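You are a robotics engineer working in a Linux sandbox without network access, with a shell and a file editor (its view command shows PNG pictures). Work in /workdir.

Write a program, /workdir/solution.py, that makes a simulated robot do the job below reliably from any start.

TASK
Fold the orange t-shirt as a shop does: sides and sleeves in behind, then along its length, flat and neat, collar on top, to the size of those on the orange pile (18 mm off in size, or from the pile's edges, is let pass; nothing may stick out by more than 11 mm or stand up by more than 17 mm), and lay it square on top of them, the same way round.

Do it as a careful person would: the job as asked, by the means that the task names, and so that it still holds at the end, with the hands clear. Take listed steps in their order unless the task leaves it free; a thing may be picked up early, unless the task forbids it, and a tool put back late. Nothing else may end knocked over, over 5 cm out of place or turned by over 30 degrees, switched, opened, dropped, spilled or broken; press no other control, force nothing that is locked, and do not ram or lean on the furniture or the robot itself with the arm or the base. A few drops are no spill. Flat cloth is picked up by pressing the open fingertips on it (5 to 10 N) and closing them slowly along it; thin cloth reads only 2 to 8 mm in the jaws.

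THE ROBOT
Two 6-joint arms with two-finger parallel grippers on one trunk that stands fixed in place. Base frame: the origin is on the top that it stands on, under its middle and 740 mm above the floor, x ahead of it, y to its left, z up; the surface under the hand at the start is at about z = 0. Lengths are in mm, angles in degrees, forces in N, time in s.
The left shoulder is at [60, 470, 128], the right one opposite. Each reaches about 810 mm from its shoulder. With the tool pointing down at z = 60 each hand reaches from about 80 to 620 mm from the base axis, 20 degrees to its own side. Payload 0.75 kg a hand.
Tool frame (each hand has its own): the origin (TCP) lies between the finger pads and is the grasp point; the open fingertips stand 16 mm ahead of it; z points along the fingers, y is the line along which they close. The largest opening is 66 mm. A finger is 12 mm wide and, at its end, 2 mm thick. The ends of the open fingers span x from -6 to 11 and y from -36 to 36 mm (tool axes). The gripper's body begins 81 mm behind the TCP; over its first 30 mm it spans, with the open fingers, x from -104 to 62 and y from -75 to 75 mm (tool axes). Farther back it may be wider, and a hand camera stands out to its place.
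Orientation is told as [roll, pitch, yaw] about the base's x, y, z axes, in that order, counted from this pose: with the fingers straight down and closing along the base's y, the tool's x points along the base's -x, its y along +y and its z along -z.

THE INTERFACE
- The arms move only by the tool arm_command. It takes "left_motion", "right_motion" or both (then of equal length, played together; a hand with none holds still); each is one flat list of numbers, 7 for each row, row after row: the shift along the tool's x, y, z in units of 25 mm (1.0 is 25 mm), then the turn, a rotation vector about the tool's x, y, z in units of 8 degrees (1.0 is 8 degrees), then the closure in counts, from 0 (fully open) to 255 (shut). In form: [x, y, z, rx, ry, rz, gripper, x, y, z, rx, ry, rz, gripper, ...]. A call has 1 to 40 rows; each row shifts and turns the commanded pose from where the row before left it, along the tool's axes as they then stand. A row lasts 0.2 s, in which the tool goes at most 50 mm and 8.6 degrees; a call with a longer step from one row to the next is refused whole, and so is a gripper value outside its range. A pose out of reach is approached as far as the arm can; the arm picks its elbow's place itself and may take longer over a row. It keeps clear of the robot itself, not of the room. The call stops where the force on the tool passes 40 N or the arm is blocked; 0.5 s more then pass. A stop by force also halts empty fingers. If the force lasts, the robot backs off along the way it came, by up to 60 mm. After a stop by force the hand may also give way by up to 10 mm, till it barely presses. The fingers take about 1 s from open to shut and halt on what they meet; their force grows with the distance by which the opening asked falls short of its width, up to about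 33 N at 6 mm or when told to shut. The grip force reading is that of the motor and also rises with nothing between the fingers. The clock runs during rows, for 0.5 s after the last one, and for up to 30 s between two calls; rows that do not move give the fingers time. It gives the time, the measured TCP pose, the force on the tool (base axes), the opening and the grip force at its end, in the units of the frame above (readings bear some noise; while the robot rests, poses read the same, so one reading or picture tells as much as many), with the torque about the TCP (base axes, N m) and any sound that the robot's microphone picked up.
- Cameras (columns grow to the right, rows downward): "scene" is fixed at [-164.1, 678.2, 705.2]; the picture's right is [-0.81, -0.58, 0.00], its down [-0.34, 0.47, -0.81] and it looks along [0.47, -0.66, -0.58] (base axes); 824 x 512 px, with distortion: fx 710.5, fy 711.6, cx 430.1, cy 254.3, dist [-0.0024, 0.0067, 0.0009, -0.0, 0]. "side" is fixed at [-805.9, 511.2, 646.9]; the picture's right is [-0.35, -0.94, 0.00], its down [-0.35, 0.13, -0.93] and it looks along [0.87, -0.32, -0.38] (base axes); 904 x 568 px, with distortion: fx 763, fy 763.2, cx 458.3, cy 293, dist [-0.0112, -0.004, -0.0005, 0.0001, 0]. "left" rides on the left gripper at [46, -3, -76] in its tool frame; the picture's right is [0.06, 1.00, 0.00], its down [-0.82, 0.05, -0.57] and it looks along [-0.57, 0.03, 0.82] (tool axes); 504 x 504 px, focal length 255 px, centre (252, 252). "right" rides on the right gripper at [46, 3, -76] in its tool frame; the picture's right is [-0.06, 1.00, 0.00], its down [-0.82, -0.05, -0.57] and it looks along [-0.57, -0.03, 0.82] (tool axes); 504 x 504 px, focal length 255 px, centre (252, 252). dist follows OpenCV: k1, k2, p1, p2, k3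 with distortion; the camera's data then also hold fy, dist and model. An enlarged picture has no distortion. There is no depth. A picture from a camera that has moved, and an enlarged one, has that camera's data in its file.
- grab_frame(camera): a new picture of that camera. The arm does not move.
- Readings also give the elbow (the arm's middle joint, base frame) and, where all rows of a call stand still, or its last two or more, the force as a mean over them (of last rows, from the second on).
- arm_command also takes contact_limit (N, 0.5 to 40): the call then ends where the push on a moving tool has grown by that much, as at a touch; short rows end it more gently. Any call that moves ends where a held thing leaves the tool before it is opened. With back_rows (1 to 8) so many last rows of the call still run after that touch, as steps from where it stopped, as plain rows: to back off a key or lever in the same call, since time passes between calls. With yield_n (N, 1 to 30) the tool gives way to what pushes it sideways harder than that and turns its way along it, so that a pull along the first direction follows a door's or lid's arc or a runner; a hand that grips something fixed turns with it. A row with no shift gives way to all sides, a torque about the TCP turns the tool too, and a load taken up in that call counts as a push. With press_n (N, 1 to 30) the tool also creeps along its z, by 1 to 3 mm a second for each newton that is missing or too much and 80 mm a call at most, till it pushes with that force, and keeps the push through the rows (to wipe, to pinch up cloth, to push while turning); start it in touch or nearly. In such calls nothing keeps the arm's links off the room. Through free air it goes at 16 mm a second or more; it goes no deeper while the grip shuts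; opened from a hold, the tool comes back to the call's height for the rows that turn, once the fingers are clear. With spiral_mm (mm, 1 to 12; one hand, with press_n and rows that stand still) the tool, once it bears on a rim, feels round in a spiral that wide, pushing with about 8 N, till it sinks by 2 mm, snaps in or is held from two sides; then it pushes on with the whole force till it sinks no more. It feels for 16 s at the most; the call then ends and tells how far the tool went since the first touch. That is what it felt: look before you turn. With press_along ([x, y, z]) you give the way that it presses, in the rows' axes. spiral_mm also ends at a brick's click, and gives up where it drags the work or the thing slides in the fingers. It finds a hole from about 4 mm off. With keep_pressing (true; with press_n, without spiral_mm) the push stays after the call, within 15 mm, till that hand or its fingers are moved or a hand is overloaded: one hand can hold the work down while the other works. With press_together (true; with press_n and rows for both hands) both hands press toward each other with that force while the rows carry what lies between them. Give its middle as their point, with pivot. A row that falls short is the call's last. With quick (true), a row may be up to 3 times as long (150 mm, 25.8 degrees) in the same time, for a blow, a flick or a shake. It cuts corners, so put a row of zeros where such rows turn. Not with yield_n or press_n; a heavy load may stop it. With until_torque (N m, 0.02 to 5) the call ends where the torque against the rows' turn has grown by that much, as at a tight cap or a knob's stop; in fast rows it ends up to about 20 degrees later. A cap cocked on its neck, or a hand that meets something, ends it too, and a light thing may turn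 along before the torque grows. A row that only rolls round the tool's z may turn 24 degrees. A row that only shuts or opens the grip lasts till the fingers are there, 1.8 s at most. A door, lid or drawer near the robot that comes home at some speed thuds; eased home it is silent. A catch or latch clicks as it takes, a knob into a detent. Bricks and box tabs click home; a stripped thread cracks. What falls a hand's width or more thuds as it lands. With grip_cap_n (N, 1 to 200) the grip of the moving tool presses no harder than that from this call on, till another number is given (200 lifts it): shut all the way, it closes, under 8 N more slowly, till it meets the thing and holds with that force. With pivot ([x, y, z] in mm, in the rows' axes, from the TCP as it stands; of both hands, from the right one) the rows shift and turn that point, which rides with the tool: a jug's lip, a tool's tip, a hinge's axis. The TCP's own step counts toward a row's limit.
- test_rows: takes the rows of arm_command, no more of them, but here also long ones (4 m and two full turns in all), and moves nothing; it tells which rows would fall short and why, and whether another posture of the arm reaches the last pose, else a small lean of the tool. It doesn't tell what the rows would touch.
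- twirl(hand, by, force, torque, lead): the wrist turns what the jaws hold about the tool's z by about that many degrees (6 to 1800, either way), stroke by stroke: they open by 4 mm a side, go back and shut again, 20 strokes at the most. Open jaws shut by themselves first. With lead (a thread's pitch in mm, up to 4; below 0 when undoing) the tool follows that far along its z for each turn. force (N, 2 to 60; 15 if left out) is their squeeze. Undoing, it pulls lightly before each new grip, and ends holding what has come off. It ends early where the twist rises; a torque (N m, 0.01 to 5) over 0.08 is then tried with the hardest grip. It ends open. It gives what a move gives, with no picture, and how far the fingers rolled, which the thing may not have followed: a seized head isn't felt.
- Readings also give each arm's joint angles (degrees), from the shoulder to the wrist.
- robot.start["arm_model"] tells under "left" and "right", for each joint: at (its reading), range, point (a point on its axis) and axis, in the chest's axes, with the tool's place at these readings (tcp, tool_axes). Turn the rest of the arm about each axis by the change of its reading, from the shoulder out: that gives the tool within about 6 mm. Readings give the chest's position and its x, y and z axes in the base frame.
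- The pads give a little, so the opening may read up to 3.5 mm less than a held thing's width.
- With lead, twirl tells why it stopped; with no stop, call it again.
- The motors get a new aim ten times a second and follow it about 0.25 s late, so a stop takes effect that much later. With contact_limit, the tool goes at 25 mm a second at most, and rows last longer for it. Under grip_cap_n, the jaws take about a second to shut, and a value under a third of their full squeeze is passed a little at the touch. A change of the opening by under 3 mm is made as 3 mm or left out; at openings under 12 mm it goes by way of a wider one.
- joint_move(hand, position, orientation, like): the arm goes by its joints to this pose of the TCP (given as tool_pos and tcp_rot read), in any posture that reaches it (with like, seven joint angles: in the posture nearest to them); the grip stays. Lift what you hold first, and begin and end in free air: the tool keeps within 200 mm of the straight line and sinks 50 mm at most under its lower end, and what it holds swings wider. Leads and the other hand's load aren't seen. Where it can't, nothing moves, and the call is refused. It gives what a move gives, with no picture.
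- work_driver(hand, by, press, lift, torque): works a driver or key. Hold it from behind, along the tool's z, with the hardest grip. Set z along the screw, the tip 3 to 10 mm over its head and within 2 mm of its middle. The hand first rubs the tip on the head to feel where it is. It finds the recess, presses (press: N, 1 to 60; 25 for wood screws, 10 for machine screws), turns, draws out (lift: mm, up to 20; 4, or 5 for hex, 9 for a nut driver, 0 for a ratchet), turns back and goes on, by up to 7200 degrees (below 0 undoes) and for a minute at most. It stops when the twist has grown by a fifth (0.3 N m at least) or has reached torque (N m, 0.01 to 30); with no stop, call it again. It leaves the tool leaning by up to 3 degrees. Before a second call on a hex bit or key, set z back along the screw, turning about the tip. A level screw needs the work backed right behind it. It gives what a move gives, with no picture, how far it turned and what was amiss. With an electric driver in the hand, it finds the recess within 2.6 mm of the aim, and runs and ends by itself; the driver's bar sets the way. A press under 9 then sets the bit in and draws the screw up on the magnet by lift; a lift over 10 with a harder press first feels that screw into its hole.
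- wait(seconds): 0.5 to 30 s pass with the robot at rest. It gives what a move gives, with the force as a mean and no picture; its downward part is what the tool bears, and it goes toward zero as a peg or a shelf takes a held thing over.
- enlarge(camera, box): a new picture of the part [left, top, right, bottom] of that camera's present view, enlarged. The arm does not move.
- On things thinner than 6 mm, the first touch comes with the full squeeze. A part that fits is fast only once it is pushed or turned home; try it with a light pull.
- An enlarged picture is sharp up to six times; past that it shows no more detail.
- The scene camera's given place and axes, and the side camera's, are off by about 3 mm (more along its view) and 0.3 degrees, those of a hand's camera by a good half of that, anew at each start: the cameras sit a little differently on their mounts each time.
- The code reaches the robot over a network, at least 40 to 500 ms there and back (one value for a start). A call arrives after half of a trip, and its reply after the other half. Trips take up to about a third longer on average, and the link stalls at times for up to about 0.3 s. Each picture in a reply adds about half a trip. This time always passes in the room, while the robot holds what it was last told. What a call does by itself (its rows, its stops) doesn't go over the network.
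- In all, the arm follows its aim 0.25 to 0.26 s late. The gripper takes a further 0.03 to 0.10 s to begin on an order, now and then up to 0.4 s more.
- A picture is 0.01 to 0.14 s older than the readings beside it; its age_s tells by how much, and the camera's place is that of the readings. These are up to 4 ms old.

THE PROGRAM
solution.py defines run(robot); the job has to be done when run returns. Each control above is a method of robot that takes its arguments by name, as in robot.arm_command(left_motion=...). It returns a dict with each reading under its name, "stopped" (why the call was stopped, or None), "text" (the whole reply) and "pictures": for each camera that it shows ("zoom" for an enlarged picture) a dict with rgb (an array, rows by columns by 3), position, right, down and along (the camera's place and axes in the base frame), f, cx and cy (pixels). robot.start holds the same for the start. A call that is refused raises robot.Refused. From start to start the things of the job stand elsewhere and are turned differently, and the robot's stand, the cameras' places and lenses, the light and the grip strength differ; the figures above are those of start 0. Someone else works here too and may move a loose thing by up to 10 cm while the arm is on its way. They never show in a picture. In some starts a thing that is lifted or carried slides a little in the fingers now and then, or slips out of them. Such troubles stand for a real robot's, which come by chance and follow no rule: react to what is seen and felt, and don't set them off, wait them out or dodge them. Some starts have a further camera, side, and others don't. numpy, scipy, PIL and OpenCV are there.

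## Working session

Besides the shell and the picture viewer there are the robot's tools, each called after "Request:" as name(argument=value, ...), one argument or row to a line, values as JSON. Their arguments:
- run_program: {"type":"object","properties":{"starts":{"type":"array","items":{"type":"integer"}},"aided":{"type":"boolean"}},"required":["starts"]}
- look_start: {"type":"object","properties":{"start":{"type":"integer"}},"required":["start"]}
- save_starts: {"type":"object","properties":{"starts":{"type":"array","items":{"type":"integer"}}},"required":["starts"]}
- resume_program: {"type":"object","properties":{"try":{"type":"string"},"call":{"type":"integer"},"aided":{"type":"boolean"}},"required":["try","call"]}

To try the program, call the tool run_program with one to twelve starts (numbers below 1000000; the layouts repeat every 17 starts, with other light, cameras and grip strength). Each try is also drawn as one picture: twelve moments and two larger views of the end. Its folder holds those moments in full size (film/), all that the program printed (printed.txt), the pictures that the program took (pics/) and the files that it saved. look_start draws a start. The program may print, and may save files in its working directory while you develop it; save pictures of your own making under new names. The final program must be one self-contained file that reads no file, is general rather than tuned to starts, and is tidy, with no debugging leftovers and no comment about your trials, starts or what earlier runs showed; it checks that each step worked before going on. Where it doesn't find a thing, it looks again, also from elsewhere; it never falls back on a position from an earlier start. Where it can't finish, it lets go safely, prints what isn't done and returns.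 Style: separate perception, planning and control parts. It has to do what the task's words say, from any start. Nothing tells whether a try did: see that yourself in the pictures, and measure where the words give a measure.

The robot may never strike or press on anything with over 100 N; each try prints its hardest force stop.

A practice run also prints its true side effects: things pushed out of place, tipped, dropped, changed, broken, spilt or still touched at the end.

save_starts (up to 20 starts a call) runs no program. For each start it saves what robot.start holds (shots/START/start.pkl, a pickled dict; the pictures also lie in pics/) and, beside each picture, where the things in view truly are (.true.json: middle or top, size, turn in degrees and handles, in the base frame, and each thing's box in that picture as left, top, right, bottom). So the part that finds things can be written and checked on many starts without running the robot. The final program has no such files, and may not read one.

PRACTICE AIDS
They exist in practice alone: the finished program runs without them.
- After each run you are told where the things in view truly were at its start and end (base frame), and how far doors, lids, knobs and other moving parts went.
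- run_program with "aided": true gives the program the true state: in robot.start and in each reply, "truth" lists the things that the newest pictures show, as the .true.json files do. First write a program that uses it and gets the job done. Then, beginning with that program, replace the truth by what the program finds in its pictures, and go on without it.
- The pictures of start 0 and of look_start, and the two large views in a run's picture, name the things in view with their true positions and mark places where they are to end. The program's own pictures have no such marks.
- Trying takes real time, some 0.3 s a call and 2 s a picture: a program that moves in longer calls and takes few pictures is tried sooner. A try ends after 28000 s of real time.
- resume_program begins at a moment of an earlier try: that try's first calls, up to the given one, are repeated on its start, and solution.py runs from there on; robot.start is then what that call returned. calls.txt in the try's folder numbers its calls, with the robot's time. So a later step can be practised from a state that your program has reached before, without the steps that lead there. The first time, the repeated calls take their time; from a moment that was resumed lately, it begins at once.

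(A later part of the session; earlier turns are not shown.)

```bash
cd /workdir; cat src/45_folded.py src/57_moves.py src/52_routes.py
```

```text
# =============================================================================
# Perception: the shirt while it is being folded
# =============================================================================

# With both sides folded in, the strip is so wide at its waist. It narrows towards the collar,
# since the shoulders open out a little while they hang free in the last fold.
STRIP_WIDTH, TAPER = 197.0, 0.01
OFF_SIZE, STICKING_OUT, STANDING_UP = 18.0, 11.0, 17.0      # what is let pass in the folded shirt


def half_width(along):
    return STRIP_WIDTH / 2 - TAPER * along


def straight_edge(top, frame, side):
    """The line that the outline follows along one side of a frame: offset, slope, and how far it strays; None if unseen."""
    if not top.shows_cloth():
        return None
    outline = Outline.of(top)
    along, across = (frame.local(outline.points) * [1, side]).T
    on_edge = outline.real & (side * outline.normals @ left_of(frame.ahead) > 0.7) & (along > -215) & (along < 190) & (across > 30)
    if on_edge.sum() < 50:
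        return None
    along, across, weight = along[on_edge], across[on_edge], np.ones(on_edge.sum())
    for _ in range(5):
        slope, offset = np.polyfit(along, across, 1, w=weight)
        misses = across - offset - slope * along
        weight = 1 / np.sqrt(1 + (misses / 3.0) ** 2)
    return offset, slope, np.percentile(np.abs(misses), 97)


def cloth_ends(top, frame, across):
    """How far along a frame the cloth begins and ends, at this distance from its middle line."""
    along = np.arange(-320.0, 321.0)
    covered = top.grid.sample(top.mask, frame.point(along[:, None], across + np.linspace(-10.0, 10.0, 5))).mean(1) > 0.5
    return along[covered][[0, -1]] if covered.any() else np.zeros(2)


def centred(top, strip):
    """The strip, slid along till it ends at the cloth's neck points, with the length that the cloth has."""
    hem, neck = np.mean([cloth_ends(top, strip, side * NECK_POINT[1]) for side in (1, -1)], 0) + [0.0, 3.0]
    return replace(strip, centre=strip.point(neck - NECK_POINT[0], 0.0), length=neck - hem)


def is_regular(top, strip, strays, leniency):
    """Whether a strip with such uneven creases is straight enough, has its full length and has the print in its middle."""
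    disc = print_offset(top, strip)
    trace("regular", strip.length, strip.width, strays, disc)  #dev
    return disc is not None and (np.abs([*disc, strays, strip.length - SHIRT_LENGTH]) < leniency * np.array([18.0, 22.0, 14.0, 24.0])).all()


def measure_half_folded(top, expected, side, leniency):
    """The strip that begins at the crease of a shirt with one side folded in; None if that fold is amiss."""
    crease = straight_edge(top, expected, side)
    if crease is None:
        return None
    offset, slope, strays = crease
    angle = bearing(expected.ahead) + side * np.degrees(np.arctan(slope + TAPER))
    strip = centred(top, Box(expected.point(0.0, side * (offset - STRIP_WIDTH / 2)), heading(angle), SHIRT_LENGTH, STRIP_WIDTH))
    hem, shoulder = cloth_ends(top, strip, -side * (STRIP_WIDTH / 2 - 9.0))
    trace("half", offset, np.degrees(slope), hem, shoulder)  #dev
    return strip if is_regular(top, strip, strays, 1.1 * leniency) and shoulder - hem > 390.0 else None


def measure_strip(top, expected, leniency):
    """The strip that is left with both sides folded in; None if it isn't straight, even and of the right size."""
    edges = [straight_edge(top, expected, side) for side in (1, -1)]
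    if None in edges:
        return None
    (left, left_slope, left_strays), (right, right_slope, right_strays) = edges
    angle = bearing(expected.ahead) + np.degrees(np.arctan((left_slope - right_slope) / 2))
    strip = centred(top, Box(expected.point(0.0, (left - right) / 2), heading(angle), SHIRT_LENGTH, left + right))
    ends = np.array([HEM_CORNER[0], SHOULDER_END[0]])
    misfit = strip.width + (left_slope + right_slope) * ends - 2 * half_width(ends)
    trace("strip", strip.width + (left_slope + right_slope) * ends, misfit)  #dev
    sized = np.abs(misfit + 3.0).max() < 18.0 * leniency and abs(misfit.mean() + 3.0) < 12.0 * leniency
    return strip if is_regular(top, strip, max(left_strays, right_strays), leniency) and sized else None


def packet_fault(views, mark, pile):
    """What is amiss with the folded shirt that bears this print and should lie on the pile; None if nothing is."""
    if mark is None or mark.height < PILE_HEIGHT + 8.0:
        return "the shirt doesn't lie face up on the pile"
    if (np.abs(pile.local(mark.centre) - [DISC_ALONG - PACKET_LENGTH / 2, 0.0]) > [22.0, 30.0]).any() or mark.ahead @ pile.ahead < 0.6:
        return "the shirt doesn't lie square on the pile"
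    over, low = overhangs(views, pile, PILE_HEIGHT + 6.0), overhangs(views, pile, PILE_HEIGHT / 2 - 3.0)
    trace("over", over.max(1), np.percentile(over, 75, axis=1), low.max(1), np.median(low, 1))  #dev
    farthest, edges = over.max(1), np.percentile(over, 75, axis=1).clip(0.0)
    if (farthest > OFF_SIZE - 1.0).any() or ((farthest + edges).reshape(2, 2).mean(1) > OFF_SIZE).any():
        return "the shirt reaches too far over the pile's edges"
    if (farthest > edges + STICKING_OUT + 2.0).any():
        return "a part of the shirt sticks out"
    if (low.max(1) > np.maximum(np.median(low, 1) + 2.0 * STICKING_OUT, OFF_SIZE - 2.0)).any():
        return "a part of the shirt hangs down beside the pile"
    surface = top_surface(views, pile)
    trace("surface", len(surface), np.percentile(surface[:, 2], [10, 50, 90, 99, 100]) if len(surface) else 0)  #dev
    if mark.height > LOADED_HEIGHT + 22.0 or find_humps(surface, STANDING_UP):
        return "the shirt doesn't lie flat"
    return None


# =============================================================================
# Planning: whole moves
# =============================================================================

NEAR_ENOUGH = 30.0                           # to the place to which the pile is slid
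CREEP = 3.0


def plan_drawing_out(hand, tip, posture, line, pile):
    """The path on which one hand lifts the cloth till it hangs free and draws it out along a line."""
    end = at_height(line.point(HANGING_LENGTH, 0.0), 75.0)
    routes, _ = laying_routes({hand: tip}, {hand: end}, line.ahead, HANGING_LENGTH, run_up=0.0)
    turns = ease(np.linspace(0, 1.6, len(routes[hand]))) * wrap(bearing(end - SHOULDER[hand]) - posture[1]) * 0.7
    return plan_carry(routes, {hand: posture}, turns, pile)[0]


def plan_shaking_out(starts, span, frame, site):
    """The paths on which both hands lift the cloth, taut between them, and lay it out in a frame."""
    tips, postures = ({hand: start[k] for hand, start in starts.items()} for k in (0, 1))
    across = left_of(frame.ahead) * np.sign(frame.ahead[0]) * (span / 2 + TAUT)
    ends = {hand: site.above(frame.centre + SIDE[hand] * across, 10.0) for hand in HANDS}
    for run_up in (70.0, 25.0):
        routes, turns = laying_routes(tips, ends, frame.ahead, 360.0, run_up)
        paths, cost = plan_carry(routes, postures, turns, site.pile)
        if cost < AWKWARD:
            break
    return paths


def plan_lay(grasp, hand, middle, ahead, pile, floor=0.0, peels=(None,)):
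    """Paths that take the shirt up and draw it out till the hands are either side of `middle`; None if the arms can't."""
    hold, axes = grasp.hold, np.array([ahead, left_of(ahead)])
    span, line = norm(grasp.points[0] - grasp.points[1]), hold.grips[0] - hold.grips[1]
    slack = np.clip(norm(line) - span, 0.0, 16.0) if hold is BY_HEM else 0.0
    arm = unit(line) @ axes * ((span + slack) / 2 + (TAUT / 2 if hold is BY_WAIST else TAUT))
    ends = {who: at_height(middle + way * arm, floor + hold.touch.height) for who, way in ((hand, 1), (OTHER[hand], -1))}
    for run_up, peel in itertools.product(hold.run_ups, peels):
        routes, turns = laying_routes(grasp.tips(hand), ends, hold.way @ axes, hold.depth + grasp.more_depth, run_up, floor, peel)
        paths, cost = plan_pinch_and_carry(grasp.pinches(hand), routes, turns, pile, hold.lean_in)
        trace("lay plan", run_up, cost, turns[-1])  #dev
        if cost < AWKWARD:
            return paths
    return None


def plan_lay_in_frame(grasp, hand, goal, pile):
    return plan_lay(grasp, hand, goal.point(*grasp.hold.grips.mean(0) - 6.0 * grasp.hold.way), goal.ahead, pile)


def plan_tuck(grasp, hand, strip, pile):
    """Paths that fold a side in where the shirt lies; None if the arms can't."""
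    routes = tucking_routes(grasp.tips(hand), grasp.hold.way @ strip.axes(), grasp.hold.touch.height)
    paths, cost = plan_pinch_and_carry(grasp.pinches(hand), routes, 0.0, pile)
    trace("tuck plan", cost)  #dev
    return paths if cost < AWKWARD else None


def plan_stacking(grasp, hand, strip, pile, home):
    """Paths that lift the strip by its waist and lay it, doubled, on the pile; None if the arms can't.

    They allow for the shirt's creeping ahead a little when the pile is slid home.
    """
    back = home.centre - pile.centre
    middle = pile.point(WAIST_ALLOWANCE - PACKET_LENGTH / 2, 0.0) - CREEP * unit(back) * (norm(back) > NEAR_ENOUGH)
    peels = [part * BY_WAIST.depth * strip.ahead for part in (0.8, 0.4, 0.0)]
    return plan_lay(grasp, hand, middle, pile.ahead, pile, PILE_HEIGHT, peels)


def plan_drag(pile, goal, height, count=13):
    """The hand and the path that slide the pile to the goal, or half way, under the open fingertips; None if there is no way."""
    leans, best = np.arange(-45.0, 46.0, 3.75), (np.inf,)
    for shift in np.outer([1.0, 0.5], goal.centre - pile.centre):
        for hand, grip, spin in itertools.product(HANDS, np.mgrid[-50:51:25.0, -40:41:40.0].reshape(2, -1).T, np.arange(0.0, 360.0, 22.5)):
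            tips = at_height(np.linspace(0.0, shift, count) + pile.point(*grip), height)
            costs = pinch_cost(hand, tips[:, None], np.full((count, len(leans)), spin), np.tile(leans, (count, 1)))
            lead = grip @ pile.axes() - 15.0 * unit(shift)
            cost = costs.min(1).max() + (dot(lead, unit(shift)) / 50.0) ** 2 + (dot(lead, left_of(unit(shift))) / 25.0) ** 2
            if cost < best[0]:
                lean = ndimage.gaussian_filter1d(leans[costs.argmin(1)], 1.0, mode="nearest")
                best = cost, hand, Path(*fingertip_pose(tips, heading(spin) * lean[:, None], np.full(count, spin)))
        trace("drag plan", best[0], shift)  #dev
        if len(best) > 1:
            return best[1:]
    return None


def home_between(found, now):
    """Where a pile that has shifted since it was found is to end: between both places, unless someone has put it well aside."""
    back = found.centre - now.centre
    return replace(now, centre=now.centre + back / 2) if norm(back) < 60.0 else now

# =============================================================================
# Planning: where to hold the shirt, and the fingertips' routes
# =============================================================================

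SIDE_ALLOWANCE = 7.0                         # a fold comes to lie so far outside the pinches that made it
WAIST_ALLOWANCE = 32.0                       # the same for the thick fold across the strip
TAUT = 4.0                                   # each hand draws so much outward to keep the cloth between them straight


@dataclass(frozen=True)
class Touch:
    """How the fingers pinch cloth up and let it go."""
    opening: float = 33.0
    force: float = 10.0
    rows: int = 4                            # the time that they take to shut
    height: float = 12.0                     # at which they let go ...
    release: float = 36.0                    # ... by opening so far ...
    stroke: float = 0.0                      # ... and drawing on by so much, which smooths the edge


@dataclass(frozen=True, eq=False)
class Hold:
    """Two places in the pattern by which the shirt is taken up, and how it is laid down from them."""
    grips: np.ndarray
    way: np.ndarray                          # the direction in which the hands draw it out
    depth: float                             # how far it hangs down
    closing: float                           # the fingers close along this bearing in the pattern ...
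    leeway: float                            # ... give or take so much
    touch: Touch = Touch()
    run_ups: tuple = (60.0, 15.0)            # how far its lower end is drawn along the table, the best first
    speed: float = 45.0
    lean_in: float = 0.0                     # hands that point at each other keep the flaps behind the shirt shut


def pair(along, across):
    return np.array([(along, across), (along, -across)])


def on_crease(along, side):
    return np.array([along, side * (half_width(along) - SIDE_ALLOWANCE)])


BY_SLEEVES = Hold(pair(111.0, 236.0), np.array([1.0, 0.0]), 353.0, 0.0, 75.0)
BY_HEM = Hold(pair(-221.0, 153.0), np.array([-1.0, 0.0]), 463.0, 0.0, 30.0, Touch(height=7.0, release=20.0, stroke=35.0))
BY_SIDE = {side: Hold(np.array([on_crease(203.0, side), on_crease(-230.0, side)]), np.array([0.0, side]), SLEEVE_TIP[1] + 100.0,
                      90.0, 15.0, Touch(height=14.0, release=30.0), (80.0, 45.0, 15.0), 40.0) for side in (1, -1)}
BY_WAIST = Hold(pair(3.0, STRIP_WIDTH / 2 - 36.0), np.array([-1.0, 0.0]), 247.0, 0.0, 15.0,
                Touch(opening=66.0, force=12.0, rows=7, height=22.0, release=30.0), (40.0, 15.0), 36.0, 48.0)
FLAP_DEPTH = SLEEVE_TIP[1] - 100.0


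@dataclass
class Grasp:
    """Where a hold's grips lie on the table, and the bearing along which the fingers close there."""
    hold: Hold
    points: np.ndarray
    closing: float
    face_up: bool = True                     # how the shirt should lie after it is laid by this grasp
    turns_over: bool = False
    more_leeway: float = 0.0                 # beyond that of the hold
    more_depth: float = 0.0

    def pinches(self, hand):
        """The pinches for both hands, when `hand` takes the first grip."""
        return {who: Pinch(point, self.closing, self.hold.leeway + self.more_leeway) for who, point in self.tips(hand).items()}

    def tips(self, hand):
        return dict(zip((hand, OTHER[hand]), self.points))

    def turned_over(self):
        return replace(self, points=self.points[::-1], face_up=not self.face_up, turns_over=True)

    def outcome(self, frame):
        return Laid(frame, self.face_up, self.hold is BY_HEM, self.turns_over)


def grasp_at(top, hold, frame, places, face_up=True):
    closing = bearing(frame.ahead) + hold.closing
    return Grasp(hold, np.array([fingers_fit(top, place, closing, hold.touch.opening) for place in places]), closing, face_up)


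def tip_pinch(top, place, pointing):
    closing = bearing(pointing) + 90.0
    return Pinch(fingers_fit(top, place - 14.0 * pointing, closing, Touch.opening), closing, 90.0)


def corner_pinches(top, shaken):
    """Pinches at the corners of a heap, each with a score for how well its corner stands out.

    Of cloth that was shaken out in a frame, the part that hung lowest stands out: most often a sleeve, known by its cuff.
    """
    outline = Outline.of(top)
    sharp, pointing = outline.sharpness()
    out = -shaken.local(outline.points)[:, 0] if shaken else norm(outline.points - outline.points.mean(0))
    score = 0.5 * sharp + out - 1000 * ~outline.real
    square = np.nonzero((sharp == ndimage.maximum_filter1d(sharp, 15, mode="wrap")) & (sharp > 50.0))[0]
    for first, last in zip(square, np.roll(square, -1)):
        if abs((last - first) % len(score) * Outline.STEP - norm(SLEEVE_TIP - CUFF)) < 25.0:
            score[[first, last]] += 45.0
    return [(score[k], tip_pinch(top, outline.points[k], pointing[k]))
            for k in np.nonzero(score == ndimage.maximum_filter1d(score, 15, mode="wrap"))[0]]


def tail_pinch(top, held):
    """The pinch at the end of the cloth that is farthest from where it is held."""
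    outline = Outline.of(top)
    sharp, pointing = outline.sharpness()
    k = (norm(outline.points - held[:2]) + 0.15 * sharp - 1000 * ~outline.real).argmax()
    return tip_pinch(top, outline.points[k], pointing[k])


def spreading_grasps(seen, last_hold):
    """The grasps that bring the shirt nearer to lying flat with its front up, each with a cost for the steps left after it.

    The shirt is turned over by its sleeves, since turning it by the hem leaves the hem folded back.
    A narrow hem is taken only after the sleeves, since the shirt may else be folded along its length.
    """
    grasps = []
    hem = seen.hem if seen.hem and (seen.hem.width > 315.0 or last_hold is BY_SLEEVES) else None
    if hem:
        along, across = BY_HEM.grips[0]
        grasp = grasp_at(seen.top, BY_HEM, hem, hem.point(*pair(along, across + hem.width / 2 - HEM_CORNER[1]).T), seen.face_up)
        onward = 0.0 if seen.face_up else 90.0
        grasps += [(onward, grasp), (onward + 20.0, replace(grasp, more_leeway=60.0))]
    frame = seen.collar or hem
    tips = [seen.matcher.sleeve_tip(frame, side) for side in (1, -1)] if frame else [None]
    if all(tip is not None for tip in tips):
        inward = (BY_SLEEVES.grips - pair(*SLEEVE_TIP)) @ frame.axes()
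        sleeves = grasp_at(seen.top, BY_SLEEVES, frame, tips + inward, seen.face_up)
        sleeves.more_depth = np.clip(frame.local(sleeves.points)[:, 0].max() - BY_SLEEVES.grips[0, 0], 0.0, 45.0)
        grasps += [(35.0 if grasp.face_up else 80.0, grasp) for grasp in (sleeves, sleeves.turned_over())]
    return grasps


def side_grasp(top, strip, side):
    """The grasp along the crease that is still to be made on this side of a strip."""
    hem, shoulder = (cloth_ends(top, strip, on_crease(along, side)[1])[end] for end, along in enumerate((HEM_CORNER[0], SHOULDER_END[0])))
    return grasp_at(top, BY_SIDE[side], strip, [strip.point(*on_crease(along, side)) for along in (shoulder - 17.0, hem + 12.0)])


def waist_grasp(top, strip):
    return grasp_at(top, BY_WAIST, strip, strip.point(*(BY_WAIST.grips + pair(0.0, (strip.width - STRIP_WIDTH) / 2)).T))


def laying_routes(tips, ends, way, depth, run_up, floor=0.0, peel=None, lift=14, descent=10):
    """Routes that lift the cloth till it hangs free, then draw it along `way` while they lower it to `ends`.

    With `peel` the hands first rise to the full height while they go along that vector.
    Returns the routes, and how far the line between the hands has turned at each of their points.
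    """
    hands, way = list(tips), at_height(way, 0.0)
    first, last = np.array([tips[hand] for hand in hands]), np.array([ends[hand] for hand in hands])
    start, end = first.mean(0), last.mean(0)
    first_arm, last_arm = first[0] - start, last[0] - end
    top = at_height(end - way * (depth + run_up), floor + depth + 30.0)
    share = np.linspace(0.0, 1.0, lift + 1)
    if peel is None:
        rising = start + (top - start) * np.column_stack([share, share, np.sin(share * np.pi / 2)])
        turning = ease(share * 1.15)
    else:
        peeled = at_height(start[:2] + peel, depth)
        rising = np.vstack([np.linspace(start, peeled, lift // 2 + 1),
                            peeled + (top - peeled) * np.column_stack([share, share, ease(2.5 * share)])[2::2]])
        turning = np.r_[np.zeros(lift // 2 + 1), ease(share[2::2])]
    middle = np.vstack([rising, np.linspace(top, end, descent + 1)[1:]])
    facing = SIDE[hands[0]] * 90.0
    turn_by = (wrap(bearing(last_arm) - facing) - wrap(bearing(first_arm) - facing)) * (len(hands) - 1)
    turns = np.r_[turning, np.ones(descent)] * turn_by
    settled = ease(np.arange(len(middle)) / 5.0)
    length = norm(first_arm[:2]) + settled * (norm(last_arm[:2]) - norm(first_arm[:2]))
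    arms = at_height(heading(bearing(first_arm) + turns) * length[:, None], first_arm[2] + settled * (last_arm[2] - first_arm[2]))
    return {hand: middle + sign * arms for hand, sign in zip(hands, (1, -1))}, turns


def tucking_routes(tips, way, height, count=8):
    """Routes that lift a crease till the flap beyond it hangs free, and lay it back with the flap underneath."""
    middle, routes = np.mean(list(tips.values()), 0), {}
    for hand, tip in tips.items():
        taut = tip + TAUT * unit(tip - middle)
        top = taut + at_height(-way * FLAP_DEPTH, FLAP_DEPTH)
        routes[hand] = np.vstack([np.linspace(tip, top, count + 1), np.linspace(top, at_height(taut, height), count + 1)[1:]])
    return routes
```

```bash
cd /workdir; cat src/55_site.py src/70_rig.py
```

```text
# =============================================================================
# Planning: where to lay the cloth
# =============================================================================

MIDDLE = np.array([330.0, 0.0])              # of the table that both hands reach
RELAYING = 3.0                               # the cost of moving the shirt in its first fold
HANGING_LENGTH = 555.0                       # of the shirt from one corner


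class Reach:
    """How hard a place is for a hand: about the lean in degrees that it takes at the table, over 60 if it's too far."""
    HEIGHTS = np.arange(10.0, 611.0, 120.0)
    CLOSING_STEP = 15.0

    def __init__(self):
        self.grid = Grid((-200.0, -700.0), (900.0, 700.0), 20.0)
        self.strain = np.array([self._layer(z) for z in self.HEIGHTS])
        self.pinching = np.array([self._pinch_layer(closing) for closing in np.arange(0.0, 180.0, self.CLOSING_STEP)])

    def _pinch_layer(self, closing):
        lean, spin = (part.ravel() for part in np.meshgrid(np.arange(-52.5, 53.0, 7.5), [closing - 90.0, closing + 90.0]))
        points, cost = at_height(self.grid.points(), 0.0), np.full(self.grid.shape, np.inf)
        near = (norm(points - SHOULDER["left"]) < 800) & (points[..., 0] > 0)
        cost[near] = pinch_cost("left", points[near][:, None], spin, lean).min(1)
        return np.minimum(cost, 60.0 + 0.3 * ndimage.distance_transform_edt(np.isinf(cost)) * self.grid.step)

    def pinch(self, hand, points, closing, leeway):
        """The cost of pinches at these points that close along these bearings, give or take `leeway`."""
        column, row = np.moveaxis(self.grid.to_pixels(points[..., :2] * [1, SIDE[hand]]), -1, 0)
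        costs = []
        for off in np.arange(-leeway, leeway + 1.0, self.CLOSING_STEP):
            layer = np.round(SIDE[hand] * (closing + off) / self.CLOSING_STEP) % len(self.pinching)
            costs.append(ndimage.map_coordinates(self.pinching, [layer, row, column], order=1, mode="nearest") + (off / 30.0) ** 2)
        return np.min(costs, 0)

    def _layer(self, z):
        tips = at_height(self.grid.points(), z)
        outward = bearing(tips - SHOULDER["left"])
        most = np.interp(z, [10.0, 250.0, 450.0], [60.0, 95.0, 115.0])
        strain = np.full(self.grid.shape, np.nan)
        for lean, aside in itertools.product(np.linspace(0.0, most, 13), (0, -35, 35, -70, 70, 180)):
            todo = np.isnan(strain) & (norm(tips - SHOULDER["left"]) < 830)
            axes = leaned(heading(outward[todo] + aside) * lean, outward[todo])
            tcp = tips[todo] - TIP * axes[..., 2]
            able = joint_slack(inverse("left", tcp, axes) * [1, 1, 1, 1, 1, 0]) > 1.5
            able[able] = clearance(tcp[able], axes[able]) > 6
            strain[todo] = np.where(able, lean * 60.0 / most, np.nan)
        beyond = ndimage.distance_transform_edt(np.isnan(strain)) * self.grid.step
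        return np.where(np.isnan(strain), 58.0 + 0.5 * beyond, strain)

    def __call__(self, hand, points):
        column, row = np.moveaxis(self.grid.to_pixels(points[..., :2] * [1, SIDE[hand]]), -1, 0)
        level = (points[..., 2] - self.HEIGHTS[0]) / (self.HEIGHTS[1] - self.HEIGHTS[0])
        return ndimage.map_coordinates(self.strain, [level, row, column], order=1, mode="nearest")


def crossed_arms(line):
    """A cost for the bearing from the right hand to the left one."""
    return (np.maximum(np.abs(wrap(line - 90.0)) - 70.0, 0) / 15.0) ** 2


class Placements:
    """Many ways to lay a frame on the table, to be costed all at once."""

    def __init__(self, reach, centres, angles):
        self.reach = reach
        self.centre, self.angle = np.repeat(centres, len(angles), 0), np.tile(angles, len(centres))
        self.ahead = heading(self.angle)

    def points(self, local):
        """Points given as (along, across, height), for every placement."""
        along, across, height = np.asarray(local, float).T
        flat = self.centre[:, None] + along[:, None] * self.ahead[:, None] + across[:, None] * left_of(self.ahead)[:, None]
        return at_height(flat, height)

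    def best(self, cost):
        index = cost.argmin()
        return shirt_frame(self.centre[index], self.angle[index]), cost[index]

    def distance(self, frame):
        return norm(self.centre - frame.centre) + 200.0 * norm(self.ahead - frame.ahead)

    def strain(self, hand, local):
        """The cost of reaching all of these points."""
        need = self.reach(hand, self.points(local)).max(1)
        return (need / 40.0) ** 4 + (np.maximum(need - 52.0, 0) / 3.0) ** 2

    def crossing(self, hand, grips):
        """The cost of crossed arms when `hand` has the first of two grips."""
        return crossed_arms(self.angle + bearing(SIDE[hand] * (grips[0] - grips[1])))

    def drawing(self, hand, grips, way, depth, floor=0.0):
        """The cost of drawing out cloth along `way` that `hand` holds at the first grip, the other hand at the second."""
        return self.crossing(hand, grips) + sum(
            self.strain(who, [(*(grip - way * part * depth), floor + 20 + part * depth) for part in (0, 0.5, 1)]) / 2
            for who, grip in zip((hand, OTHER[hand]), grips))


class Site:
    """The free part of the table, and the best places on it for each job."""

    def __init__(self, table, pile, home, reach):
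        self.table, self.pile, self.home, self.reach = table, pile, home, reach
        self.grid = Grid((-400.0, -800.0), (1100.0, 800.0), 10.0)
        points = self.grid.points()
        self.to_edge = depth_inside(table, points)
        self.to_stand = np.min([norm(points) - 48.0] + [norm(points - SHOULDER[hand][:2]) - 110.0 for hand in HANDS], 0)
        self.to_things = np.minimum(self.to_stand, -depth_inside(pile.corners(), points))
        self.placements = Placements(reach, np.mgrid[130:620:16.0, -320:321:16.0].reshape(2, -1).T, np.arange(0.0, 360.0, 7.5))
        self.on_left = "left" if pile.ahead[0] > 0 else "right"      # the hand that has the shirt's left over the pile

    def above(self, place, gap):
        """The point this far above whatever lies at a place."""
        on_pile = depth_inside(self.pile.corners(30.0), place) > 0
        return at_height(place, gap + on_pile * (PILE_HEIGHT + 6.0))

    def room_for(self, centres):
        """The room that the pile would have at these places, from the robot's stand and the table's edge."""
        rim = centres[..., None, :] + self.pile.covering(25.0) - self.pile.centre
        return np.minimum(self.grid.sample(self.to_stand, rim) - 22.0, self.grid.sample(self.to_edge, rim) - 10.0).min(-1)

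    def sliding_cost(self, start, ends):
        """A cost for lack of room to slide the pile straight from one place to these others."""
        room = np.min([self.room_for(start + part * (ends - start)) for part in (0.25, 0.5, 0.75, 1.0)], 0)
        return (np.minimum(room - min(self.room_for(start), 0.0), 0.0) / 4.0) ** 2

    def parking(self, cloth):
        """The pile at a place on its own side where it leaves room to spread the shirt, which now lies at these places."""
        pile, side = self.pile, np.sign(self.home.centre[1])
        centres = np.vstack([pile.centre, np.mgrid[250:560:15.0, 300:560:15.0].reshape(2, -1).T * [1, side]])
        shifts = centres - pile.centre
        cost = norm((centres - [400.0, 540.0 * side]) / [120.0, 60.0]) ** 2 + 7.0 * (norm(shifts) > 0)
        swept = np.abs(pile.local(cloth - np.linspace(0.0, shifts, 5)[:, :, None])) - PILE_SIZE / 2
        gap = swept.max(-1).min(-1, initial=15.0)
        cost += self.sliding_cost(pile.centre, centres) + ((gap.min(0) - gap[0]) / 10.0) ** 2
        return replace(pile, centre=centres[cost.argmin()])

    def crowding(self, points, from_things, from_edge):
        """A cost for points that are nearer than this to things or to the table's edge."""
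        near = np.maximum(from_things - self.grid.sample(self.to_things, points), 0).max(-1)
        over = np.maximum(from_edge - self.grid.sample(self.to_edge, points), 0).max(-1)
        return (near / 15.0) ** 2 + (over / 15.0) ** 2

    def cloth_cost(self, along=(-np.inf, np.inf), across=(-np.inf, np.inf), from_things=18.0):
        """The cost of crowding the part of the flat shirt that lies within these limits."""
        cloth = np.vstack([PATTERN.points[::10], PATTERN_POLYGON, 0.7 * PATTERN.points[::16], 0.3 * PATTERN.points[::48]])
        cloth = np.clip(cloth, *np.array([along, across]).T)
        return self.crowding(self.placements.points(at_height(cloth, 0.0)), from_things, -5.0)

    @cache
    def taking_cost(self, hold, hand):
        """How ill each placement suits this hold, with `hand` at its first grip."""
        cost = self.placements.crossing(hand, hold.grips)
        for who, grip in zip((hand, OTHER[hand]), hold.grips):
            points = self.placements.points([at_height(grip, 0.0)])
            cost = cost + self.reach.pinch(who, points[:, 0], self.placements.angle + hold.closing, hold.leeway)
            cost = cost + self.crowding(points, 45.0, 35.0)
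        return cost

    @cache
    def laying_cost(self, hold, hand):
        """How ill each placement suits laying the shirt there by this hold, and the steps that follow."""
        stroke = hold.touch.stroke
        cost = self.placements.drawing(hand, hold.grips + stroke * hold.way, hold.way, hold.depth + 20.0 + stroke / 2)
        if hold is BY_SLEEVES:
            onward = [self.taking_cost(BY_HEM, who) for who in HANDS]
            return cost + self.cloth_cost(along=(-np.inf, 150.0)) + np.min(onward, 0)
        if hold is BY_HEM:
            onward = [self.taking_cost(side, who) + np.minimum(self.tucking_cost(side, who), self.for_first_fold(side, who)[1])
                      for side in BY_SIDE.values() for who in HANDS]
            return cost + 1.5 * self.cloth_cost(across=(-235.0, 235.0)) + np.min(onward, 0)
        return cost + self.finishing_cost(hold)

    @cache
    def tucking_cost(self, hold, hand):
        """The cost of folding the first side in where the shirt lies."""
        return self.placements.drawing(hand, hold.grips, hold.way, FLAP_DEPTH) + self.finishing_cost(hold)

    @cache
    def finishing_cost(self, first):
        """How ill each placement suits the steps after the fold that this hold makes."""
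        side = int(first.way[1])
        second = BY_SIDE[-side]
        tucking = [self.taking_cost(second, hand) + self.placements.drawing(hand, second.grips, second.way, FLAP_DEPTH) for hand in HANDS]
        across = sorted((side * PACKET_WIDTH / 2, -side * 235.0))
        return 2.0 * self.cloth_cost(across=across) + np.min(tucking, 0) + self.strip_cost()

    @cache
    def strip_cost(self):
        """How ill each placement suits the last fold, with the pile moved beside it."""
        places = self.placements
        cost = self.taking_cost(BY_WAIST, self.on_left) + 2.0 * self.cloth_cost(across=(-PACKET_WIDTH / 2, PACKET_WIDTH / 2))
        cost = cost + places.drawing(self.on_left, BY_WAIST.grips, BY_WAIST.way / 2, BY_WAIST.depth)
        cost = cost + (wrap(places.angle - bearing(self.pile.ahead)) / 60.0) ** 2
        good = np.argsort(cost)[:2500]
        strips = Box(places.centre[good, None], places.ahead[good, None], SHIRT_LENGTH + 20.0, PACKET_WIDTH + 20.0)
        staging = np.full(len(cost), 200.0)
        staging[good] = self.staging_costs(strips).min(1)
        return cost + staging

    def suits_waist(self, strip):
        """Whether both hands can pinch the waist of a strip that comes to lie about here."""
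        for shift, turned in itertools.product(20.0 * heading([0.0, 90.0, 180.0, 270.0]), (-4.0, 4.0)):
            grasp = Grasp(BY_WAIST, at_height(strip.point(*BY_WAIST.grips.T) + shift, 0.0), bearing(strip.ahead) + turned)
            if not any(cost < 30.0 for cost, _ in pinch_pairs(grasp.pinches(self.on_left), self.pile)):
                return False
        return True

    @cache
    def for_first_fold(self, hold, hand):
        """The best place to lay the shirt by a side, of those where its waist can be pinched later, and its cost."""
        cost = self.laying_cost(hold, hand)
        for _ in range(25):
            goal, least = self.placements.best(cost)
            if self.suits_waist(goal):
                return goal, least + RELAYING
            cost = cost + IMPOSSIBLE * (self.placements.distance(goal) < 35.0)
        return goal, IMPOSSIBLE

    @cache
    def stagings(self):
        """The best places for the pile to have the shirt laid on it with both hands: middles and costs."""
        pile = self.pile
        centres = np.vstack([pile.centre, np.mgrid[120:620:15.0, -375:376:15.0].reshape(2, -1).T])
        grips = pair(WAIST_ALLOWANCE - PACKET_LENGTH / 2, BY_WAIST.grips[0, 1])
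        places = Placements(self.reach, centres, [bearing(pile.ahead)])
        cost = 2.0 * places.drawing(self.on_left, grips, BY_WAIST.way, BY_WAIST.depth + 30.0, PILE_HEIGHT)
        for end in (pile.centre, self.home.centre):
            cost += self.sliding_cost(end, centres) + norm(centres - end) / 300.0 + (norm(centres - end) > 0)
        best = np.argsort(cost)[:400]
        return centres[best], cost[best]

    def staging_costs(self, strip):
        """The costs of those places when the pile has to get there past a strip."""
        centres, cost = self.stagings()
        room = np.min([strip.gap(replace(self.pile, centre=centres + part * (self.pile.centre - centres))) for part in (0, 0.25, 0.55)], 0)
        return cost + (np.maximum(20.0 - room, 0) / 6.0) ** 2

    def stagings_beside(self, strip, count=5):
        """The pile at the best of those places that differ, the best first."""
        centres, cost = self.stagings()[0], self.staging_costs(strip)
        for _ in range(count):
            best = centres[cost.argmin()]
            yield replace(self.pile, centre=best)
            cost = cost + IMPOSSIBLE * (norm(centres - best) < 40.0)

    def grasp_cost(self, grasp, hand):
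        cost = sum(pinch.cost(who, self.pile) for who, pinch in grasp.pinches(hand).items())
        return cost + crossed_arms(bearing(SIDE[hand] * (grasp.points[0] - grasp.points[1]))) + self.crowding(grasp.points, 25.0, 15.0)

    def for_shaking_out(self, span, depth=350.0):
        """Where to lay cloth held at two far corners: their middle and the way to draw it."""
        places, half = self.placements, span / 2
        cloth = [(0, across, 0) for across in np.linspace(-half, half, 7)]
        cloth += [(-part * depth, across * half, 0) for part in (0.35, 0.7, 1.0) for across in np.linspace(-1, 1, 5) * (1.05 - 0.45 * part)]
        cost = self.crowding(places.points(cloth), 15.0, -20.0) / 1.5 + self.crowding(places.points(at_height(pair(0.0, half), 0.0)), 55.0, 10.0)
        cost += self.crowding(places.points([(-0.85 * depth, across, 0) for across in (-170, 0, 170)]), 40.0, 35.0) / 2
        cost += np.min([places.strain(hand, [(-10, half, 10), (-300, 130, 10)]) + places.strain(OTHER[hand], [(-10, -half, 10), (-300, -130, 10)])
                        + places.drawing(hand, pair(0.0, half), np.array([1.0, 0.0]), depth) for hand in HANDS], 0)
        return places.best(cost)[0]

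    def for_drawing_out(self, hand):
        """Where to draw out cloth that hangs from one hand: the place of its tail and the way to go."""
        places, run = self.placements, HANGING_LENGTH
        cost = places.strain(hand, [(0, 0, run + 30), (run / 2, 0, run / 2 + 50), (run, 0, 80)]) / 2
        cost += places.strain(OTHER[hand], [(-20, 0, 10), (60, 60, 10), (60, -60, 10), (140, 0, 10)]) * 3
        cost += self.crowding(places.points([(along, 0, 0) for along in (0, 80, 160)]), 110.0, 100.0) / 6
        cost += self.crowding(places.points([(along, 0, 0) for along in np.linspace(200, run, 5)]), 50.0, 60.0) / 40
        cost += 2.0 * (1 - SIDE[hand] * places.ahead[:, 1]) ** 2
        return places.best(cost)[0]

# =============================================================================
# Control
# =============================================================================

OPEN, SHUT = 0, 255
JOINT_FRICTION = 3.2                         # N; it shows as an upward force on a hand that moves down


def closure_for(opening):
    return int(round(255 * (1 - opening / FULL_OPENING)))


def stepped(pose, row):
    tcp, axes = pose
    return tcp + axes @ row[:3], axes @ from_rotvec(row[3:6])


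class Rig:
    """The two arms and the cameras, in true (calibrated) coordinates."""

    def __init__(self, robot):
        self.robot = robot
        self.reading = robot.start
        self.calibration = Calibration(robot.start)
        self.aim = {hand: read_pose(robot.start, hand) for hand in HANDS}
        self.closure = {hand: closure_for(min(self.gap(hand), FULL_OPENING)) for hand in HANDS}

    def gap(self, hand):
        return self.reading[hand + "_finger_gap"]

    def pressure(self, hand):
        """The force with which a hand that has come down presses on what is under it."""
        return self.reading[hand + "_wrist_force"][2] - JOINT_FRICTION

    def joints(self, hand):
        return inverse(hand, *read_pose(self.reading, hand)) + self.calibration.joint_offsets(hand)

    def pose(self, hand):
        return forward(hand, self.joints(hand))

    def target(self, hand):
        """The pose that the hand was last told to take."""
        return forward(hand, inverse(hand, *self.aim[hand]) + self.calibration.joint_offsets(hand))

    def tip(self, hand):
        tcp, axes = self.pose(hand)
        return tcp + TIP * axes[:, 2]

    def look(self, camera):
        return View(camera, self.robot.grab_frame(camera=camera)["pictures"][camera], self.calibration)

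    def zoom(self, camera, box):
        reply = self.robot.enlarge(camera=camera, box=[int(edge) for edge in box])
        return View(camera, reply["pictures"]["zoom"], self.calibration)

    def send(self, rows, **options):
        """Play rows (shift, turn and closure for each hand); returns how many were played before the call ended."""
        motions = {hand + "_motion": np.round(np.asarray(part, float) / [25, 25, 25, 8, 8, 8, 1], 5).ravel().tolist()
                   for hand, part in rows.items()}
        try:
            self.reading = self.robot.arm_command(**motions, **options)
        except self.robot.Refused as refusal:
            self.reading = self.robot.wait(seconds=0.5)
            self.aim.update({hand: read_pose(self.reading, hand) for hand in rows})
            raise Trouble("the robot refused a move") from refusal
        aims = {hand: list(itertools.accumulate(part, stepped, initial=self.aim[hand])) for hand, part in rows.items()}
        stopped = self.reading["stopped"]
        ends = [int(row) for row in re.findall(r"(?:stopped in|as the arm can:) row (\d+)", self.reading["text"])]
        played = min(ends + [len(part) for part in rows.values() if not (stopped and ends)],
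                     key=lambda row: sum(norm(aims[hand][row][0] - read_pose(self.reading, hand)[0]) for hand in rows))
        for hand, part in rows.items():
            self.closure[hand] = int(part[played - 1][6])
            rebased = stopped or "press_n" in options or hand + " hand out of reach" in self.reading["text"]
            self.aim[hand] = read_pose(self.reading, hand) if rebased else aims[hand][played]
        if stopped and "held thing" not in stopped:
            raise Trouble("the arms were stopped on their way")
        return played

    def follow(self, paths, speed=45.0, turning=8.0, closure=None, rest=0, **options):
        """Move the hands together along their paths, at most `speed` mm and `turning` degrees a row."""
        count = max(len(path.tcp) for path in paths.values())
        paths = {hand: path.stretched(count) for hand, path in paths.items()}
        effort = np.max([path.effort(speed, turning) for path in paths.values()], 0)
        effort = np.r_[0.0, np.cumsum(effort + 1e-6)]
        steps = np.ones(int(np.ceil(effort[-1] + 0.8 * (effort[-1] > 1.2))))
        steps[[0, -1]] = 0.6
        index = np.r_[np.interp(np.cumsum(steps) / steps.sum() * effort[-1], effort, np.arange(count)), [count - 1.0] * rest]
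        while len(index):
            rows = {}
            for hand, path in paths.items():
                told = self._as_told(hand, path.at(index[:40]))
                rows[hand] = np.column_stack([told, np.full(len(told), (closure or {}).get(hand, self.closure[hand]))])
            longest = max(max(norm(part[:, :3]).max() / 50.0, norm(part[:, 3:6]).max() / 8.6) for part in rows.values())
            index = index[self.send(rows, **options, **({"quick": True} if longest > 0.995 else {})):]

    def _as_told(self, hand, path):
        """The steps, in the tool's own axes, that make the true hand pass through these poses."""
        joints = nearest_joints(hand, path.tcp, path.axes) - self.calibration.joint_offsets(hand)
        joints = nearest_joints(hand, *forward(hand, joints))
        told = straight_path(self.aim[hand]) + Path(*forward(hand, joints))
        before = np.swapaxes(told.axes[:-1], 1, 2)
        return np.column_stack([np.einsum("nij,nj->ni", before, np.diff(told.tcp, axis=0)),
                                to_rotvec(before @ told.axes[1:])])

    def travel(self, goals, closure=None, rest=0):
        """Move empty hands through the air to these poses, one after the other if they would meet."""
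        self.mend_elbows(goals)
        paths = {hand: free_path(hand, self.target(hand), goal, floor=130.0) for hand, goal in goals.items()}
        turns = [list(paths)]
        if len(paths) == 2:
            spheres = {hand: arm_spheres(hand, path.tcp, path.axes) for hand, path in paths.items()}
            if arms_gap(*spheres.values())[3:-3].min() < 5.0:
                first = max(paths, key=lambda hand: min(arms_gap(spheres[hand], spheres[OTHER[hand]][0]).min(),
                                                        arms_gap(spheres[hand][-1], spheres[OTHER[hand]]).min()))
                turns = [[first], [OTHER[first]]]
        for hands in turns:
            self.follow({hand: paths[hand] for hand in hands}, speed=70.0, turning=16.0, closure=closure, rest=rest)
        self.mend_elbows(goals)

    def mend_elbows(self, goals):
        """Take an arm whose elbow has gone past straight to its goal by its joints, with the elbow up again."""
        for _, (hand, goal) in itertools.product(range(3), goals.items()):
            if self.reading[hand + "_joint angles"][3] < ARM_KINK + 2.0:
                joints = nearest_joints(hand, *goal) - self.calibration.joint_offsets(hand)
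                tcp, axes = forward(hand, joints)
                angles = Rotation.from_matrix(axes @ TOOL_DOWN).as_euler("xyz", degrees=True)
                like = np.insert(joints * [-SIDE[hand], 1, 1, -SIDE[hand], 1, -SIDE[hand]], 2, 0.0)
                with suppress(self.robot.Refused):
                    self.reading = self.robot.joint_move(hand=hand, position=tcp.tolist(), orientation=angles.tolist(), like=like.tolist())
                    self.aim[hand] = read_pose(self.reading, hand) if self.reading["stopped"] else (tcp, axes)

    def shift(self, shifts, **options):
        """Move the hands by these vectors without turning them."""
        paths = {}
        for hand, vector in shifts.items():
            tcp, axes = self.target(hand)
            paths[hand] = straight_path((tcp, axes), (tcp + vector, axes))
        self.follow(paths, **options)

    def fingers(self, closures, rows=4):
        """Open or shut the fingers over so many rows, in which the hands all but stand still."""
        steps = np.outer((-1.0) ** np.arange(rows + 1), [0.0, 0.0, 0.6, 0.0, 0.0, 0.0])
        share = np.minimum(np.arange(1, rows + 2) / rows, 1.0)
        ramps = {hand: np.column_stack([steps, np.round(self.closure[hand] + share * (goal - self.closure[hand]))])
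                 for hand, goal in closures.items()}
        if self.send(ramps) < rows:
            self.send({hand: np.r_[np.zeros(6), goal][None] for hand, goal in closures.items()})
```

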